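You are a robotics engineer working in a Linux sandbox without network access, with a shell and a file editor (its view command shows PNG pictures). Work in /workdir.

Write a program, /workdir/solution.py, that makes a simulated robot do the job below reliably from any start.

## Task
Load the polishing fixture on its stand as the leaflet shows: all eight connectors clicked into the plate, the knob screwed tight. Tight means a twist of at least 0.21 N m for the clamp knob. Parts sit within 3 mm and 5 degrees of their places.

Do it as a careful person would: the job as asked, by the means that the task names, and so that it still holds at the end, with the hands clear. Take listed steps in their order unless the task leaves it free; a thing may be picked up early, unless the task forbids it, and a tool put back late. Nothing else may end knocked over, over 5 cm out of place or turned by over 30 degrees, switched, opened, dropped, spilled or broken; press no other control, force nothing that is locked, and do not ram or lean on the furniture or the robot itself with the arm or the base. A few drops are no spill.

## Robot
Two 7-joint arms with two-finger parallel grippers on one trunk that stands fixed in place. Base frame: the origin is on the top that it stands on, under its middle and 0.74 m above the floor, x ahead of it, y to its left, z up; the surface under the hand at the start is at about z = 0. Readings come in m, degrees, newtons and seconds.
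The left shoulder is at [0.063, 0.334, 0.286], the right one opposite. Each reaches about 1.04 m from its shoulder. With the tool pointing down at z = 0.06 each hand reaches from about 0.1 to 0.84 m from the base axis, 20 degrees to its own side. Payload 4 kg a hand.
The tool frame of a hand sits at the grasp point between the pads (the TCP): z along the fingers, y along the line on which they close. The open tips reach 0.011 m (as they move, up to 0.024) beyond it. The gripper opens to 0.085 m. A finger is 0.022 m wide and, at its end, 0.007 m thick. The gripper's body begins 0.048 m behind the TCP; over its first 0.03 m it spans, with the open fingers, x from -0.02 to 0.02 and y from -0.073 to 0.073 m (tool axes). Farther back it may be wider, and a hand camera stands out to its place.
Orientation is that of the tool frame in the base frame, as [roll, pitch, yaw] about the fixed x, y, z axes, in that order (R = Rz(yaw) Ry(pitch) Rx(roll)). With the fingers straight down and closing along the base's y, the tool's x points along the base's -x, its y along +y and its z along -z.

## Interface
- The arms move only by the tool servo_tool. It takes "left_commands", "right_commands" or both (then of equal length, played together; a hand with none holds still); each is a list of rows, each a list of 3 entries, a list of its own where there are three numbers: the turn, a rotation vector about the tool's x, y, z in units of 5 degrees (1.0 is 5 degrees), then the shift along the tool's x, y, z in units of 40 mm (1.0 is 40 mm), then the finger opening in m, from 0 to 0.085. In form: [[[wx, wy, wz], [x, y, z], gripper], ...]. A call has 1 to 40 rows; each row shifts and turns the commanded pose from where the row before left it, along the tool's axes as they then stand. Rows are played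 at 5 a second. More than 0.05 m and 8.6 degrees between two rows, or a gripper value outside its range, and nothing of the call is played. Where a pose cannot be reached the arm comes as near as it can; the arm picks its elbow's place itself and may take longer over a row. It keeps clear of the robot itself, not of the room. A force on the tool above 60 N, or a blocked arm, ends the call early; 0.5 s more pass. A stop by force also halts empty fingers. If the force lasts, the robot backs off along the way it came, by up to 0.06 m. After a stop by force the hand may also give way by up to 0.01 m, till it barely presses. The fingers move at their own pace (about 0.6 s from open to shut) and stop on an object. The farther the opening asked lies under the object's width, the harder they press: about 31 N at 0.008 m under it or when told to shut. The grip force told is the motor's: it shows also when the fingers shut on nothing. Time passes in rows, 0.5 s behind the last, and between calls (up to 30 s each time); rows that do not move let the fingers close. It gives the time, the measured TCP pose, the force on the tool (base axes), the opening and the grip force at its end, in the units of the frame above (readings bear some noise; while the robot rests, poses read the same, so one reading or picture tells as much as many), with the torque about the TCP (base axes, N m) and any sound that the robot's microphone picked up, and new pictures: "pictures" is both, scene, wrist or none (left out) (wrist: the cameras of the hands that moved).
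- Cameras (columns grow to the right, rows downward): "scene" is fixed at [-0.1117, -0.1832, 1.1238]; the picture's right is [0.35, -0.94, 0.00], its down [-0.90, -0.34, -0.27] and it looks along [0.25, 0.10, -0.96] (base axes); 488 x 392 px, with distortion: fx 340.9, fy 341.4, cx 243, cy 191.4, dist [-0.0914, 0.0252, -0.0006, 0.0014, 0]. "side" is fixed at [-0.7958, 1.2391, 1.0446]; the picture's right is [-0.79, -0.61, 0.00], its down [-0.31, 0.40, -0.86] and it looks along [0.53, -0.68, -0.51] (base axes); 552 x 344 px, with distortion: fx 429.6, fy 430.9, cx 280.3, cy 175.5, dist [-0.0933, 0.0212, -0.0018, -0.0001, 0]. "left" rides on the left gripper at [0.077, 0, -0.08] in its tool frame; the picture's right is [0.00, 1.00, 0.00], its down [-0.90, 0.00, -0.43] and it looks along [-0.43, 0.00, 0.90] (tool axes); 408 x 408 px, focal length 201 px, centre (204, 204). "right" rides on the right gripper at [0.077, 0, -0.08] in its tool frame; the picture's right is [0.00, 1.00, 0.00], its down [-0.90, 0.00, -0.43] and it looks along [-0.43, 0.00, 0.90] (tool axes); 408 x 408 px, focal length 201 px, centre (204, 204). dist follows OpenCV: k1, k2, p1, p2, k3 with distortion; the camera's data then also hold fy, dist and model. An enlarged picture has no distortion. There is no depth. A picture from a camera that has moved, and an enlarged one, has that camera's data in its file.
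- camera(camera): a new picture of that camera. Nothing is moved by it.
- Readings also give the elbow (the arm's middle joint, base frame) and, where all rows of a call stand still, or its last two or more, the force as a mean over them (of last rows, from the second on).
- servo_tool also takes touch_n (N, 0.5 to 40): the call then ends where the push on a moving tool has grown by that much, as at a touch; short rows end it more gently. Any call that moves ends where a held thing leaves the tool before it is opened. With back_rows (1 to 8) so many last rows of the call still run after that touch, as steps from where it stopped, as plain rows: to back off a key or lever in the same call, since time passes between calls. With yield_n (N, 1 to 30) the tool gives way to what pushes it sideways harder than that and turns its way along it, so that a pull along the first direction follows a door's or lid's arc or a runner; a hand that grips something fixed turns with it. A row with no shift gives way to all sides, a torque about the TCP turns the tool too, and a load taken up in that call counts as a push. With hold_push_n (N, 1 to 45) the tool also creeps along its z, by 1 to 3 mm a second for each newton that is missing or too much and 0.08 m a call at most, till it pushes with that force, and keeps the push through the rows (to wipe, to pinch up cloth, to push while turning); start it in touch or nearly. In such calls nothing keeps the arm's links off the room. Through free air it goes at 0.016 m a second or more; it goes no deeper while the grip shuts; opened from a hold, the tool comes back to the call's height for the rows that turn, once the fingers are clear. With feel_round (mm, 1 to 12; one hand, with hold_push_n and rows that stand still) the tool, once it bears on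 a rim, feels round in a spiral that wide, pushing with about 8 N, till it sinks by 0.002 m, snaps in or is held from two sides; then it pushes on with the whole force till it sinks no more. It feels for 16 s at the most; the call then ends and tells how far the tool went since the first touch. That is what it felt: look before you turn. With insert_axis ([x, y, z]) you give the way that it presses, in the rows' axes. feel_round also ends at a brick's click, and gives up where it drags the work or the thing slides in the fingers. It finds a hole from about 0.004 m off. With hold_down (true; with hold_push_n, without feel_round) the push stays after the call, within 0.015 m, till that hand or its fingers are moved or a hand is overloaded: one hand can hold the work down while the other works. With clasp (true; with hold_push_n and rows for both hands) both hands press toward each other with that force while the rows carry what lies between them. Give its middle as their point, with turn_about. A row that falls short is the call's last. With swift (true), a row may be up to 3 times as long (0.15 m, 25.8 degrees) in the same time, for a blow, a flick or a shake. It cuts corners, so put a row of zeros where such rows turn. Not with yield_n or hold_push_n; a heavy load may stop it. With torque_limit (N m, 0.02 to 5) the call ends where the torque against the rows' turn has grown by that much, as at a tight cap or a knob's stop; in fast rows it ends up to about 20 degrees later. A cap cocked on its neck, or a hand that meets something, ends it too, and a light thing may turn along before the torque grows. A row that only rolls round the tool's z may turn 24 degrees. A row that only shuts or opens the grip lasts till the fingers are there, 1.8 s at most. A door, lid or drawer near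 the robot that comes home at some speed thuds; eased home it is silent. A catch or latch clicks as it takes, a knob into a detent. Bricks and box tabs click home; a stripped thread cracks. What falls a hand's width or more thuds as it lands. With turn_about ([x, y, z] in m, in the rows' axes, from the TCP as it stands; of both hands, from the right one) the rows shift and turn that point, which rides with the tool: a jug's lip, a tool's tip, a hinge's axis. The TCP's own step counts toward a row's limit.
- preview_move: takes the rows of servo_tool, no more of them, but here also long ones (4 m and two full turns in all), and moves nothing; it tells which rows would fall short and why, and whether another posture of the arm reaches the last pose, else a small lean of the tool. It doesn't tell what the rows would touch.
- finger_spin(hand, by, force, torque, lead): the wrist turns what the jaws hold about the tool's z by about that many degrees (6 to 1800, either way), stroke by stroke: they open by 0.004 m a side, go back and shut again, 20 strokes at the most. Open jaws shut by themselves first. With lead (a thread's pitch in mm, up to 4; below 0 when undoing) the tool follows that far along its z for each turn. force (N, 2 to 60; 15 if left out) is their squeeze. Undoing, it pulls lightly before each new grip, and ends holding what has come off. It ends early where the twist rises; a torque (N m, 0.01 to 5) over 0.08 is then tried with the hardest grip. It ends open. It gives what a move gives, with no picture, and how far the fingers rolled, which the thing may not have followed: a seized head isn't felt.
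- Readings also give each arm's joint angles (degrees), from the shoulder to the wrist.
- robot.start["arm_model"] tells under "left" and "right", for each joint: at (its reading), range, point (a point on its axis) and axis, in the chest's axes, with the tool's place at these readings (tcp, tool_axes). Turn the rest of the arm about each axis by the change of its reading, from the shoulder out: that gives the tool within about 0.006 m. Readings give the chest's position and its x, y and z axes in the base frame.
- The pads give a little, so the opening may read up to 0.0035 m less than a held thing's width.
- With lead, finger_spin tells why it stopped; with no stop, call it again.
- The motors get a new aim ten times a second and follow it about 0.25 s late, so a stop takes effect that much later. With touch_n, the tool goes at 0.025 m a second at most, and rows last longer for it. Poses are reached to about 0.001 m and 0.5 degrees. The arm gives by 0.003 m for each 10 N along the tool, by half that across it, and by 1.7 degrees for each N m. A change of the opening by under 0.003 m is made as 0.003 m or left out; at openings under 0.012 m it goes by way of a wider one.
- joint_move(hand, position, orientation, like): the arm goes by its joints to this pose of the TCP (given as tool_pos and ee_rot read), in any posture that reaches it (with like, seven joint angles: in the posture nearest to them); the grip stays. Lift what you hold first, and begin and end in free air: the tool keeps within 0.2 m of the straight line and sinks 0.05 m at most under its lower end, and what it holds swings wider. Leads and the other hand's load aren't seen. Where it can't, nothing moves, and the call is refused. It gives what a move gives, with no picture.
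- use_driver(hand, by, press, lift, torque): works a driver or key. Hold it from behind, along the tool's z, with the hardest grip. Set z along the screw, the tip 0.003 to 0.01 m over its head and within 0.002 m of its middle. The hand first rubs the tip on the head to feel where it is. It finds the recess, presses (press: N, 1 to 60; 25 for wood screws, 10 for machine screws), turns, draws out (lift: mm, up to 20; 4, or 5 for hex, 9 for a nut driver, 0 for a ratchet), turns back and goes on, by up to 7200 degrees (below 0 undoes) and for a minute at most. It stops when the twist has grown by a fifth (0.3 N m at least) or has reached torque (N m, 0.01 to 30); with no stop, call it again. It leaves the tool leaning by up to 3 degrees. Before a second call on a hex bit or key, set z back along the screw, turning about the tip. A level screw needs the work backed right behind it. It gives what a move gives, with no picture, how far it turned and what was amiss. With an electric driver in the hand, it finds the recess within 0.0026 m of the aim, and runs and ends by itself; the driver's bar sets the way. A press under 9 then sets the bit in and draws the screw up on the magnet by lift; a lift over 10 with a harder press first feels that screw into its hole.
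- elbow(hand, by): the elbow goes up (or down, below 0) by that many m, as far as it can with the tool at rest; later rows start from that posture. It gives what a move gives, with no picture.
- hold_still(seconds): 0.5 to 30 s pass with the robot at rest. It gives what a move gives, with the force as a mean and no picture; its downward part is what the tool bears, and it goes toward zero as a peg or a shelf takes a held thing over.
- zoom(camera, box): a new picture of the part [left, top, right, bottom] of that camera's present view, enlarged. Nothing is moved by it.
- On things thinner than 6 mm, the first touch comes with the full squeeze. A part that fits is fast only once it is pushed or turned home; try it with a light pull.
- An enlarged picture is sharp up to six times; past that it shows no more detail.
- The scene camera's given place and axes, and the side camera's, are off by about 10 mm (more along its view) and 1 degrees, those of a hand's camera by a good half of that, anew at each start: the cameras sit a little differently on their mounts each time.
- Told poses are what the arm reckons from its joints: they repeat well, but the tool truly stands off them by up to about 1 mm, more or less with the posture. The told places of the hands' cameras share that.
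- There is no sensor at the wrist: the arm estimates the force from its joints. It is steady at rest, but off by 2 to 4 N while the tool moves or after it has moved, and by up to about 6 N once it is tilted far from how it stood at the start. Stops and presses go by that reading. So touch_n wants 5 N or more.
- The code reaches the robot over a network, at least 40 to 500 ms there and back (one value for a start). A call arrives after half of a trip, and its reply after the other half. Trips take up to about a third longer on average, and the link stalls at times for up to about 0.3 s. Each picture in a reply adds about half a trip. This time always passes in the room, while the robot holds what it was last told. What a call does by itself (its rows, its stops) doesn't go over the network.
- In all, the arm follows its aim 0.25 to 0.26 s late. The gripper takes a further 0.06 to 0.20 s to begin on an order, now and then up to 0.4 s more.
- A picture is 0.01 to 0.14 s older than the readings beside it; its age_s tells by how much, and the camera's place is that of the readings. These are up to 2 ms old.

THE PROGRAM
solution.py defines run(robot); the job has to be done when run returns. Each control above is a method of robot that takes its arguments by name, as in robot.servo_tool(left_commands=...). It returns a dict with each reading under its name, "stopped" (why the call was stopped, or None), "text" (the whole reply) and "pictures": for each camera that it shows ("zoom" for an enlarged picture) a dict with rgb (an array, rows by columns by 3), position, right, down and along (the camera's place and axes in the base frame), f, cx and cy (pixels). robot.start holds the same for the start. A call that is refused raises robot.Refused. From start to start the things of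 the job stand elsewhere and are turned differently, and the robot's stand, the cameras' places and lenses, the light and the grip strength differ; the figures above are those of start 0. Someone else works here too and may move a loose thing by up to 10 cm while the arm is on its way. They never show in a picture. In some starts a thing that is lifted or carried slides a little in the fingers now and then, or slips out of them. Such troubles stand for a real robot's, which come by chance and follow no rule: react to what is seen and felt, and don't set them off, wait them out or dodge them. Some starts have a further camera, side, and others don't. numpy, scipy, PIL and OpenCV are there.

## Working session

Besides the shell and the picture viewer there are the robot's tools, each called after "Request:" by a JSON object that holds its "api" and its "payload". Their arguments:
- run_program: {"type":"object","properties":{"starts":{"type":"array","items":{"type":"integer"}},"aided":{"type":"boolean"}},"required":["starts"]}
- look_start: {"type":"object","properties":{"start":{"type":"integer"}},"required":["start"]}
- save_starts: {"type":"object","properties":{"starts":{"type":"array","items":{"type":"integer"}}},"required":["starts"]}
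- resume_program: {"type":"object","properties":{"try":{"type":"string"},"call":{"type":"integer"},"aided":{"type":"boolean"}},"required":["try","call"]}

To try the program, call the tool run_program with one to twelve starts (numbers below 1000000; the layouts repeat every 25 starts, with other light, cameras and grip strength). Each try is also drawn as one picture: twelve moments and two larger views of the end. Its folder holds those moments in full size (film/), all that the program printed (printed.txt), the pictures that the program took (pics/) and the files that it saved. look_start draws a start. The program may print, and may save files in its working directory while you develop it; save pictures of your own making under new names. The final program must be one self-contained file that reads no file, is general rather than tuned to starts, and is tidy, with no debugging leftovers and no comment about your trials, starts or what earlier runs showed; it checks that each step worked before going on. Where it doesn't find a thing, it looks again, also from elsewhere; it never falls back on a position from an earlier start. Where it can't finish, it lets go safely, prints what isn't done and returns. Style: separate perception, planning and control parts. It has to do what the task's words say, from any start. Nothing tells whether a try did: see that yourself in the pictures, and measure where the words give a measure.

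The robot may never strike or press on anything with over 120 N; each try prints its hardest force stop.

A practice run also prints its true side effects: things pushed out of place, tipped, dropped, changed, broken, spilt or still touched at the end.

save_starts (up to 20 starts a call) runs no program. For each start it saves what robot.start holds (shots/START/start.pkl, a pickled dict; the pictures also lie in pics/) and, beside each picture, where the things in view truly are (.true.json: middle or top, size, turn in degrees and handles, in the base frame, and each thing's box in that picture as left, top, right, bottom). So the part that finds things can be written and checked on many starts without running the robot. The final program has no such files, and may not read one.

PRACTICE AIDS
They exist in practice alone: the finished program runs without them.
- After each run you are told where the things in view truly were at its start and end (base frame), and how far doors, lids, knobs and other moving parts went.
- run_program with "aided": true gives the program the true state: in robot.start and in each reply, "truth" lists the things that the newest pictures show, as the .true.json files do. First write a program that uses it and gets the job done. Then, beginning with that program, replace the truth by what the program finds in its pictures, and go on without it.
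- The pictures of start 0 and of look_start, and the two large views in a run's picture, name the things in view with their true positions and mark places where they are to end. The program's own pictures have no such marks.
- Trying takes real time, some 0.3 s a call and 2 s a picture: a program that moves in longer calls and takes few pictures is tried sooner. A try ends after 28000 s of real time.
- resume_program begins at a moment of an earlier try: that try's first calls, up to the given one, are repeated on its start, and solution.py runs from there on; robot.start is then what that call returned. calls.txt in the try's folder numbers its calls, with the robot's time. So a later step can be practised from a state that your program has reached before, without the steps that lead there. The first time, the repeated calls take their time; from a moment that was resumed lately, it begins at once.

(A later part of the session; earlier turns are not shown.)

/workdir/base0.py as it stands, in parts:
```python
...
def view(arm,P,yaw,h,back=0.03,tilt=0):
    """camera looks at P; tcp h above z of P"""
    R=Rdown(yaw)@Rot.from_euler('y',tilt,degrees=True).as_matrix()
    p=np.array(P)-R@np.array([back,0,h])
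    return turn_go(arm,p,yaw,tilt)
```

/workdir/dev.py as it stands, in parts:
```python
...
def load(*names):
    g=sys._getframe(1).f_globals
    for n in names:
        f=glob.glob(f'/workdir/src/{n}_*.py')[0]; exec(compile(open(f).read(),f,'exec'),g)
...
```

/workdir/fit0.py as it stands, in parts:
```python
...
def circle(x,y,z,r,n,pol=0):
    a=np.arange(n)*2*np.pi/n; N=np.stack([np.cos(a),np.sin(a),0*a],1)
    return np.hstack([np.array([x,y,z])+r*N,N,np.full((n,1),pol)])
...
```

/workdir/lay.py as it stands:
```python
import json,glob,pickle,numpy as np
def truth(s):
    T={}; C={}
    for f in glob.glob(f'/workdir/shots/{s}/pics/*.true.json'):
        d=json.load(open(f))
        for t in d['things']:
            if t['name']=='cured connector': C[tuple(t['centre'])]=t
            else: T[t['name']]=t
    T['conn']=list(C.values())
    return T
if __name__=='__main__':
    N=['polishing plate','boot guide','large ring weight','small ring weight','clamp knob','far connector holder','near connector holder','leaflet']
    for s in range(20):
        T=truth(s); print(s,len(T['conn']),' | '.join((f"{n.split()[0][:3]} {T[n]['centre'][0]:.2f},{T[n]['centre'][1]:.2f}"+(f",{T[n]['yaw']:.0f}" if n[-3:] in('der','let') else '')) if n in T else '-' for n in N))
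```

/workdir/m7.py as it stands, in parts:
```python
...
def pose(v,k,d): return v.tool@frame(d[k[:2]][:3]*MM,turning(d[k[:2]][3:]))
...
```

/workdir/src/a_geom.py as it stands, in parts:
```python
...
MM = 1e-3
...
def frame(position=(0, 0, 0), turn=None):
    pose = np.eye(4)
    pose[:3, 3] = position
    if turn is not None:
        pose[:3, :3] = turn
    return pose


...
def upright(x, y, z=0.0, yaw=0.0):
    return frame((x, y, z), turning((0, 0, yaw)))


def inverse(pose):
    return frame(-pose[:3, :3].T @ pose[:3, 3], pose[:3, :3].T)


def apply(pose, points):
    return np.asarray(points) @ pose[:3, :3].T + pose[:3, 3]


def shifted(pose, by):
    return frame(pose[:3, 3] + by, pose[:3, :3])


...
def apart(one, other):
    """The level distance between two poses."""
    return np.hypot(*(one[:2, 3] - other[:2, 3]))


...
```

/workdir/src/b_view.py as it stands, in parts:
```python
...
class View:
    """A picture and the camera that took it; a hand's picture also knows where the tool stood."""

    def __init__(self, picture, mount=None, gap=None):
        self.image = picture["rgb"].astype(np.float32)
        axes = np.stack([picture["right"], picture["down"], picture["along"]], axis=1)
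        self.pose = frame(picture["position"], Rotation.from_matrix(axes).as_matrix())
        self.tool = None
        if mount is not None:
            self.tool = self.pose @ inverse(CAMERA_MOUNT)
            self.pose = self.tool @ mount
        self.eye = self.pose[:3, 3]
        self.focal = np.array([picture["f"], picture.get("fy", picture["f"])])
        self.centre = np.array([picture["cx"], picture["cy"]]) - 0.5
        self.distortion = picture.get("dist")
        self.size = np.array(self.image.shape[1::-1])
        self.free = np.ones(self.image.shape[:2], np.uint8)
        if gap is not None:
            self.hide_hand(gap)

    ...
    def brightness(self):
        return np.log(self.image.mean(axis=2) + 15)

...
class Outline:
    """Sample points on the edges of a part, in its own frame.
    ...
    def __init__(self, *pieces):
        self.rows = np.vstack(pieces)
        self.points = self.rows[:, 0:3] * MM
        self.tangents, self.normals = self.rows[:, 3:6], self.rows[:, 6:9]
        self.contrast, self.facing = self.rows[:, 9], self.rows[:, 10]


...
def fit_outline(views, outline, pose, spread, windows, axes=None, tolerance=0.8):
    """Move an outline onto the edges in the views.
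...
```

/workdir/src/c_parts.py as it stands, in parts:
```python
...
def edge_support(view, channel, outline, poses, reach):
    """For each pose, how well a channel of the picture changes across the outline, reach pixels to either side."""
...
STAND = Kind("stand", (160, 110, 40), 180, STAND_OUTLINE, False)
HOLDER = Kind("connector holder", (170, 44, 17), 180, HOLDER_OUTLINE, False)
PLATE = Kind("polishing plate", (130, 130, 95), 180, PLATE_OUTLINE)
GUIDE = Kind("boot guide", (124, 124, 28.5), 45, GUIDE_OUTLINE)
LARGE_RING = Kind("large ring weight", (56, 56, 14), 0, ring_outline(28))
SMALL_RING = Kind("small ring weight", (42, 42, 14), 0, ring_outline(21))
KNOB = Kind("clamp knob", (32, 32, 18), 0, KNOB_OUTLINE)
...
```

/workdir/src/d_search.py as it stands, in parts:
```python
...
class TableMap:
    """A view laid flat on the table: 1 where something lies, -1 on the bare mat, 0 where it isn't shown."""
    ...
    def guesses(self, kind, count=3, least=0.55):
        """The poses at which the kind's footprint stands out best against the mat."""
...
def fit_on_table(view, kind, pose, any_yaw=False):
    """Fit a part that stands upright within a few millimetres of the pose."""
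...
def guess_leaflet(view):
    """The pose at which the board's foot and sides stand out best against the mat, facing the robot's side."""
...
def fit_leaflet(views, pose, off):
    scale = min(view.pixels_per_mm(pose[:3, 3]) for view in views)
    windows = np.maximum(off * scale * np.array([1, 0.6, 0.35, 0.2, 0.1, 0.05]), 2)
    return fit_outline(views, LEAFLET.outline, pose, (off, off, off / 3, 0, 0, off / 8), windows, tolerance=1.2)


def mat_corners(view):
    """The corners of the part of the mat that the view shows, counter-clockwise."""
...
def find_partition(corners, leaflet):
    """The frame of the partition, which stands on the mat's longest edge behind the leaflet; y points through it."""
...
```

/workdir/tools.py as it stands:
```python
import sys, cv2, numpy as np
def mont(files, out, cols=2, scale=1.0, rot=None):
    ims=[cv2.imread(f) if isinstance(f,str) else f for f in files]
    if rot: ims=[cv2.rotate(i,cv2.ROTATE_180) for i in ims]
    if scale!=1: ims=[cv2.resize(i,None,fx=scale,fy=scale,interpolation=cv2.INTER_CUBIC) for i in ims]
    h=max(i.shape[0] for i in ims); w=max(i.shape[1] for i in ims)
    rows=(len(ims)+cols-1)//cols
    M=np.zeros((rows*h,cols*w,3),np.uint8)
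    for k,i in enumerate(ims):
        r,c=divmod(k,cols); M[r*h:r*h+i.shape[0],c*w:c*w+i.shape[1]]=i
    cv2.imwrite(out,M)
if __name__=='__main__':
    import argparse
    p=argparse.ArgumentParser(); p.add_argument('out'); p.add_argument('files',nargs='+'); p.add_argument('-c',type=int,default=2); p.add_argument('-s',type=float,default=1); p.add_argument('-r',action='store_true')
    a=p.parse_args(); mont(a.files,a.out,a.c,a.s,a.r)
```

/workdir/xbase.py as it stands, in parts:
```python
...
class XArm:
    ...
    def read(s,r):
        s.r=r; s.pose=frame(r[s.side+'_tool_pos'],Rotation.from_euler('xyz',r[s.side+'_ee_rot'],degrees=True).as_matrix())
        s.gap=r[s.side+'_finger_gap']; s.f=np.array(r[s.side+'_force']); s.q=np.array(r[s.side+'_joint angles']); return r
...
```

View /workdir/v/a.png

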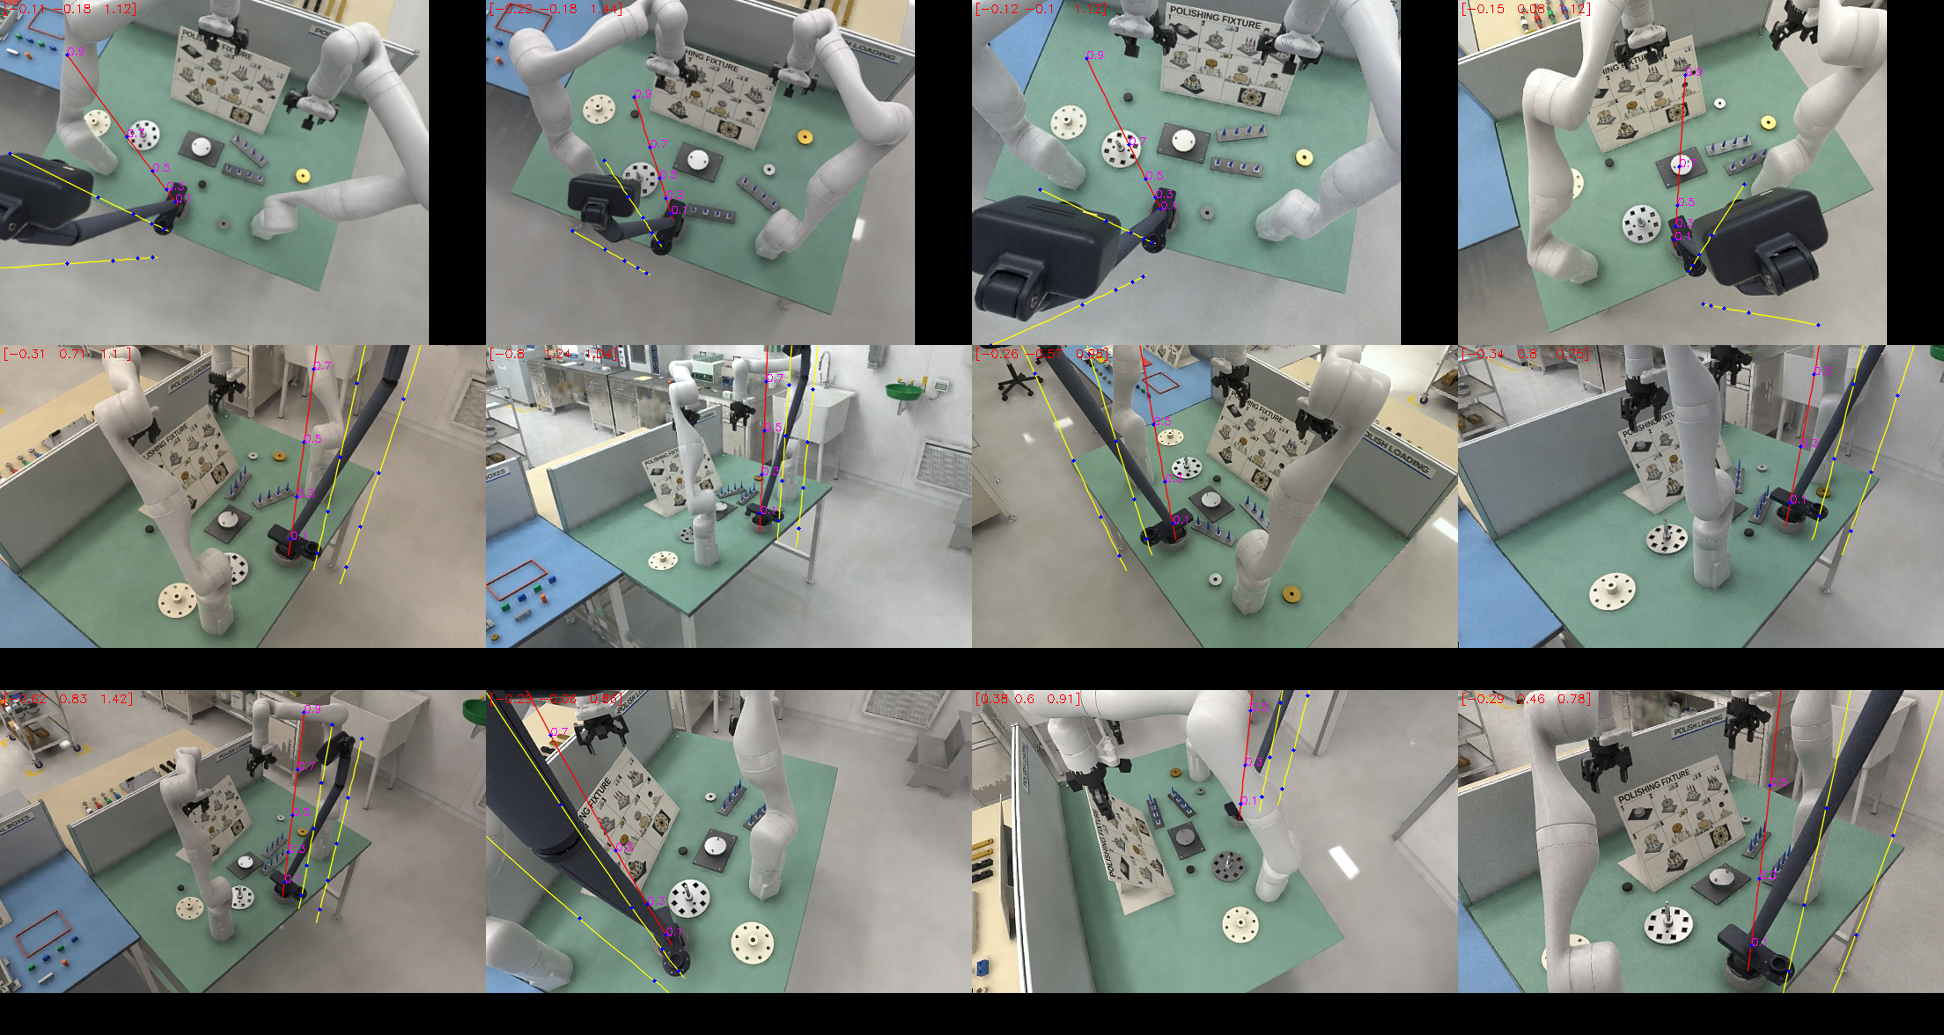

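```bash
cd /workdir; cat >> src/d_search.py <<'E'


def placed_outline(kind, pose):
    rows = kind.outline.rows.copy()
    rows[:, 0:3] = apply(pose, kind.outline.points) / MM
    rows[:, 3:6], rows[:, 6:9] = kind.outline.tangents @ pose[:3, :3].T, kind.outline.normals @ pose[:3, :3].T
    return rows


def find_drift(view, landmarks):
    """The move that takes a fixed camera from its told place to the one from which it sees the (kind, pose) landmarks."""
    eye = frame(view.eye)
    outline = Outline(*[placed_outline(kind, inverse(eye) @ pose) for kind, pose in landmarks])
    coarse = Outline(outline.rows[::3])
    steps = np.arange(-12, 13) * 4 * MM
    poses = np.array([shifted(eye, (x, y, 0)) for x in steps for y in steps])
    start = poses[edge_support(view, view.brightness(), coarse, poses, 2).argmax()]
    fit = fit_outline([view], outline, start, (10, 10, 15, 0.6, 0.6, 0.8), (5, 4, 3, 2, 2))
    return eye @ inverse(fit.pose), fit.score
E
python3 - <<'E'
s=open('/workdir/src/b_view.py').read()
s=s.replace("def __init__(self, picture, mount=None, gap=None):","def __init__(self, picture, mount=None, gap=None, drift=np.eye(4)):")
s=s.replace('''self.pose = frame(picture["position"],''','''self.pose = drift @ frame(picture["position"],''')
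open('/workdir/src/b_view.py','w').write(s)
E
cat > m15.py <<'E'
from dev import *
from lay import truth
load('a','b','c','d'); G=globals()
K=[STAND,HOLDER,PLATE,GUIDE,LARGE_RING,SMALL_RING,KNOB]; out={}
for s in range(20):
    st=pickle.load(open(f'shots/{s}/start.pkl','rb')); T=truth(s); t0=time.time()
    marks=[(k,upright(*t['centre'][:2],0,t['yaw'])) for n,t in T.items() for k in K if n.endswith(k.name)]
    v=View(st['pictures']['scene']); D,sc=find_drift(v,marks); v=View(st['pictures']['scene'],drift=D)
    tm=TableMap(v,(.25,-.05),.7); line=''; found=[]
    for k in K:
        for g in tm.guesses(k,4):
            f=fit_on_table(v,k,g,True); d=min([apart(f.pose,p) for kk,p in marks if kk is k]+[9])
            line+=f" {k.name.split()[0][:3]}:{f.score:.2f}/{d*1000:.0f}"
            if f.score>.6 and k in(STAND,HOLDER): found.append((k.name,f.pose,f.score))
    lf=max([fit_leaflet([v],p,20) for p in guess_leaflet(v)],key=lambda f:f.score); C=mat_corners(v)
    out[s]=dict(found=found,leaflet=lf.pose,corners=C,wall=find_partition(C,lf.pose))
    print(s,round(sc,2),((lf.pose[:3,3]-[*T['leaflet']['centre'][:2],0])/MM).round(),line,round(time.time()-t0,1))
pickle.dump(out,open('found.pkl','wb'))
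E
python3 m15.py
```

```text
0 0.81 [-1. -1.  5.]  sta:1.00/9000 con:0.38/6 con:0.65/2 pol:0.97/0 boo:0.49/214 lar:0.21/488 sma:0.69/1 sma:0.38/537 sma:0.32/210 sma:0.44/288 cla:0.13/167 cla:0.38/499 2.1
1 0.87 [-2. -1.  8.]  sta:1.00/9000 con:0.67/182 con:0.49/2 con:0.29/241 con:0.23/246 pol:0.47/322 pol:0.79/0 boo:0.97/0 boo:0.47/328 lar:0.21/543 sma:1.00/1 sma:0.41/323 sma:0.44/311 sma:0.41/223 cla:0.52/595 cla:1.00/1 cla:0.00/545 2.2
2 0.97 [-3.  2. 10.]  sta:1.00/9000 con:0.79/1 con:0.91/0 pol:1.00/0 pol:0.44/226 boo:0.49/225 boo:1.00/0 lar:0.69/0 lar:0.21/608 sma:1.00/1 sma:0.35/471 sma:0.26/297 sma:0.31/365 cla:1.00/1 cla:0.20/232 cla:0.55/305 cla:0.33/151 2.2
3 0.97 [ 0. -0.  3.]  sta:1.00/9000 con:0.98/0 con:0.96/0 con:0.29/163 con:0.34/130 pol:0.99/0 pol:0.48/264 boo:0.47/265 boo:0.87/1 lar:0.74/1 lar:0.40/308 sma:1.00/0 sma:0.40/324 sma:0.37/385 sma:0.25/127 cla:1.00/0 cla:0.50/263 cla:0.32/376 2.3
4 0.95 [ 1. -0.  1.]  sta:1.00/9000 con:0.58/1 con:0.89/140 con:0.29/208 pol:0.98/0 pol:0.49/382 boo:0.93/0 boo:0.48/390 lar:0.34/863 lar:0.78/1 lar:0.21/376 sma:0.97/1 sma:0.40/254 sma:0.38/240 sma:0.43/123 cla:1.00/1 cla:0.00/334 2.1
5 0.75 [-0. -1.  2.]  sta:1.00/9000 con:0.46/2 con:0.31/210 con:0.29/202 pol:0.41/190 pol:0.96/0 boo:0.82/0 boo:0.37/194 lar:0.43/158 lar:0.32/10 sma:0.40/270 sma:0.40/217 cla:1.00/0 2.2
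6 0.95 [-1.  0.  3.]  sta:1.00/9000 con:0.56/2 con:0.79/115 con:0.38/41 con:0.33/194 pol:1.00/0 pol:0.50/224 boo:0.93/1 boo:0.40/231 lar:0.93/0 lar:0.25/381 lar:0.18/425 sma:1.00/0 sma:0.32/282 sma:0.40/164 sma:0.35/390 cla:1.00/1 2.3
7 0.81 [-1.  0.  4.]  sta:1.00/9000 con:0.90/1 con:0.64/2 con:0.58/41 con:0.28/214 pol:1.00/0 pol:0.38/268 boo:0.46/265 boo:0.61/1 sma:1.00/1 sma:0.40/350 sma:0.38/259 sma:0.53/206 cla:1.00/1 cla:0.57/647 2.2
8 0.95 [-0. -0.  4.]  sta:0.99/9000 con:0.89/1 con:0.97/218 pol:1.00/0 pol:0.49/182 boo:1.00/0 boo:0.42/189 lar:0.75/1 lar:0.29/363 sma:0.69/3 sma:0.25/352 sma:0.29/117 sma:0.40/236 cla:0.00/393 cla:1.00/1 cla:0.37/351 cla:0.40/388 2.2
9 0.92 [-0.  0.  3.]  sta:1.00/9000 con:0.53/1 con:0.65/1 con:0.26/43 con:0.22/196 pol:1.00/0 pol:0.47/191 boo:0.46/196 boo:1.00/1 lar:0.35/335 lar:0.19/488 lar:0.40/196 sma:0.97/0 sma:0.38/281 sma:0.32/258 sma:0.31/258 cla:1.00/0 2.2
10 0.82 [-371.   22.    3.]  sta:1.00/9000 con:0.34/4 con:0.62/190 con:0.27/37 con:0.20/41 pol:1.00/0 pol:0.45/260 boo:0.90/0 boo:0.41/261 lar:0.37/297 lar:0.13/542 sma:0.85/0 sma:0.40/331 sma:0.37/159 sma:0.43/287 cla:1.00/0 2.1
11 0.86 [-0. -0.  2.]  sta:1.00/9000 con:0.63/1 con:0.40/3 con:0.37/42 con:0.18/42 pol:1.00/0 pol:0.48/204 boo:0.96/0 boo:0.43/212 lar:0.18/472 lar:0.47/170 lar:0.34/708 lar:0.47/273 sma:0.87/1 sma:0.38/163 sma:0.47/209 sma:0.46/331 cla:1.00/1 cla:0.00/478 2.2
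12 0.86 [-0. -0.  2.]  sta:1.00/9000 con:0.37/2 con:0.58/2 con:0.32/221 con:0.28/223 pol:1.00/0 pol:0.51/271 boo:0.91/0 boo:0.50/278 lar:0.24/462 lar:0.43/235 sma:0.82/1 sma:0.31/471 sma:0.40/135 sma:0.41/173 cla:1.00/2 cla:0.00/385 cla:0.37/428 2.2
13 0.77 [0. 0. 3.]  sta:0.99/9000 con:0.29/5 con:0.53/2 con:0.11/46 con:0.34/128 pol:0.43/231 pol:0.83/0 boo:0.86/0 lar:0.24/627 lar:0.43/325 lar:0.35/343 lar:0.41/221 sma:1.00/0 sma:0.43/323 sma:0.38/195 sma:0.46/184 cla:1.00/1 2.2
14 0.9 [-0. -0. -1.]  sta:1.00/9000 con:0.82/0 con:0.88/0 con:0.24/738 pol:0.44/230 pol:0.96/0 boo:0.46/239 boo:0.99/1 sma:0.78/1 sma:0.32/124 sma:0.40/84 sma:0.44/203 cla:0.73/1 cla:0.35/274 cla:0.42/396 cla:0.32/259 2.3
15 0.81 [1. 1. 2.]  sta:1.00/9000 con:0.38/3 con:0.46/3 con:0.30/42 con:0.24/44 pol:0.42/231 pol:1.00/0 boo:0.82/1 boo:0.39/239 lar:0.44/249 lar:0.56/151 lar:0.49/251 lar:0.38/151 sma:0.97/0 sma:0.43/198 sma:0.46/234 sma:0.41/122 cla:1.00/1 2.3
16 0.79 [-0. -0.  5.]  sta:0.99/9000 con:0.34/6 con:0.79/2 con:0.21/36 con:0.25/175 pol:0.44/242 pol:1.00/0 boo:0.99/0 boo:0.41/243 lar:0.38/351 lar:0.44/329 lar:0.19/487 sma:1.00/0 sma:0.37/239 sma:0.43/107 sma:0.43/213 cla:1.00/0 2.4
17 0.71 [-1. -0.  5.]  sta:1.00/9000 con:0.39/2 con:0.60/185 con:0.29/176 con:0.21/38 pol:1.00/0 boo:0.39/232 sma:0.78/0 sma:0.37/161 sma:0.29/592 sma:0.34/337 cla:0.15/456 cla:1.00/1 2.1
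18 0.73 [0. 0. 2.]  sta:1.00/9000 con:0.41/5 con:0.42/1 con:0.27/200 con:0.24/188 pol:1.00/0 boo:0.46/307 lar:0.18/511 lar:0.46/236 lar:1.00/0 sma:0.96/0 sma:0.41/270 sma:0.40/197 sma:0.29/179 cla:1.00/1 2.1
19 0.68 [ 1. -0.  3.]  sta:1.00/9000 con:0.34/5 con:0.45/2 con:0.28/193 con:0.20/37 pol:0.99/0 boo:0.43/222 lar:0.35/307 lar:0.19/387 lar:0.25/436 sma:0.88/1 sma:0.43/132 sma:0.46/126 sma:0.46/251 cla:0.00/406 cla:1.00/1 2.2
```

```bash
cd /workdir; cat > m16.py <<'E'
from dev import *
from lay import truth
load('a','b','c','d'); G=globals(); ims=[]
for s in (0,1,15):
    st=pickle.load(open(f'shots/{s}/start.pkl','rb')); v=View(st['pictures']['scene']); tm=TableMap(v,(.25,-.05),.7)
    im=cv2.cvtColor(((1-tm.filled)*127).astype(np.uint8),cv2.COLOR_GRAY2BGR)
    for g in tm.guesses(LARGE_RING,6,.3): cv2.circle(im,(int((g[0,3]+.45)/.0025),int((g[1,3]+.75)/.0025)),11,(0,0,255),1)
    ims.append(im)
mont(ims,'v/a.png',3)
E
python3 m16.py
```

```text
(no output)
```

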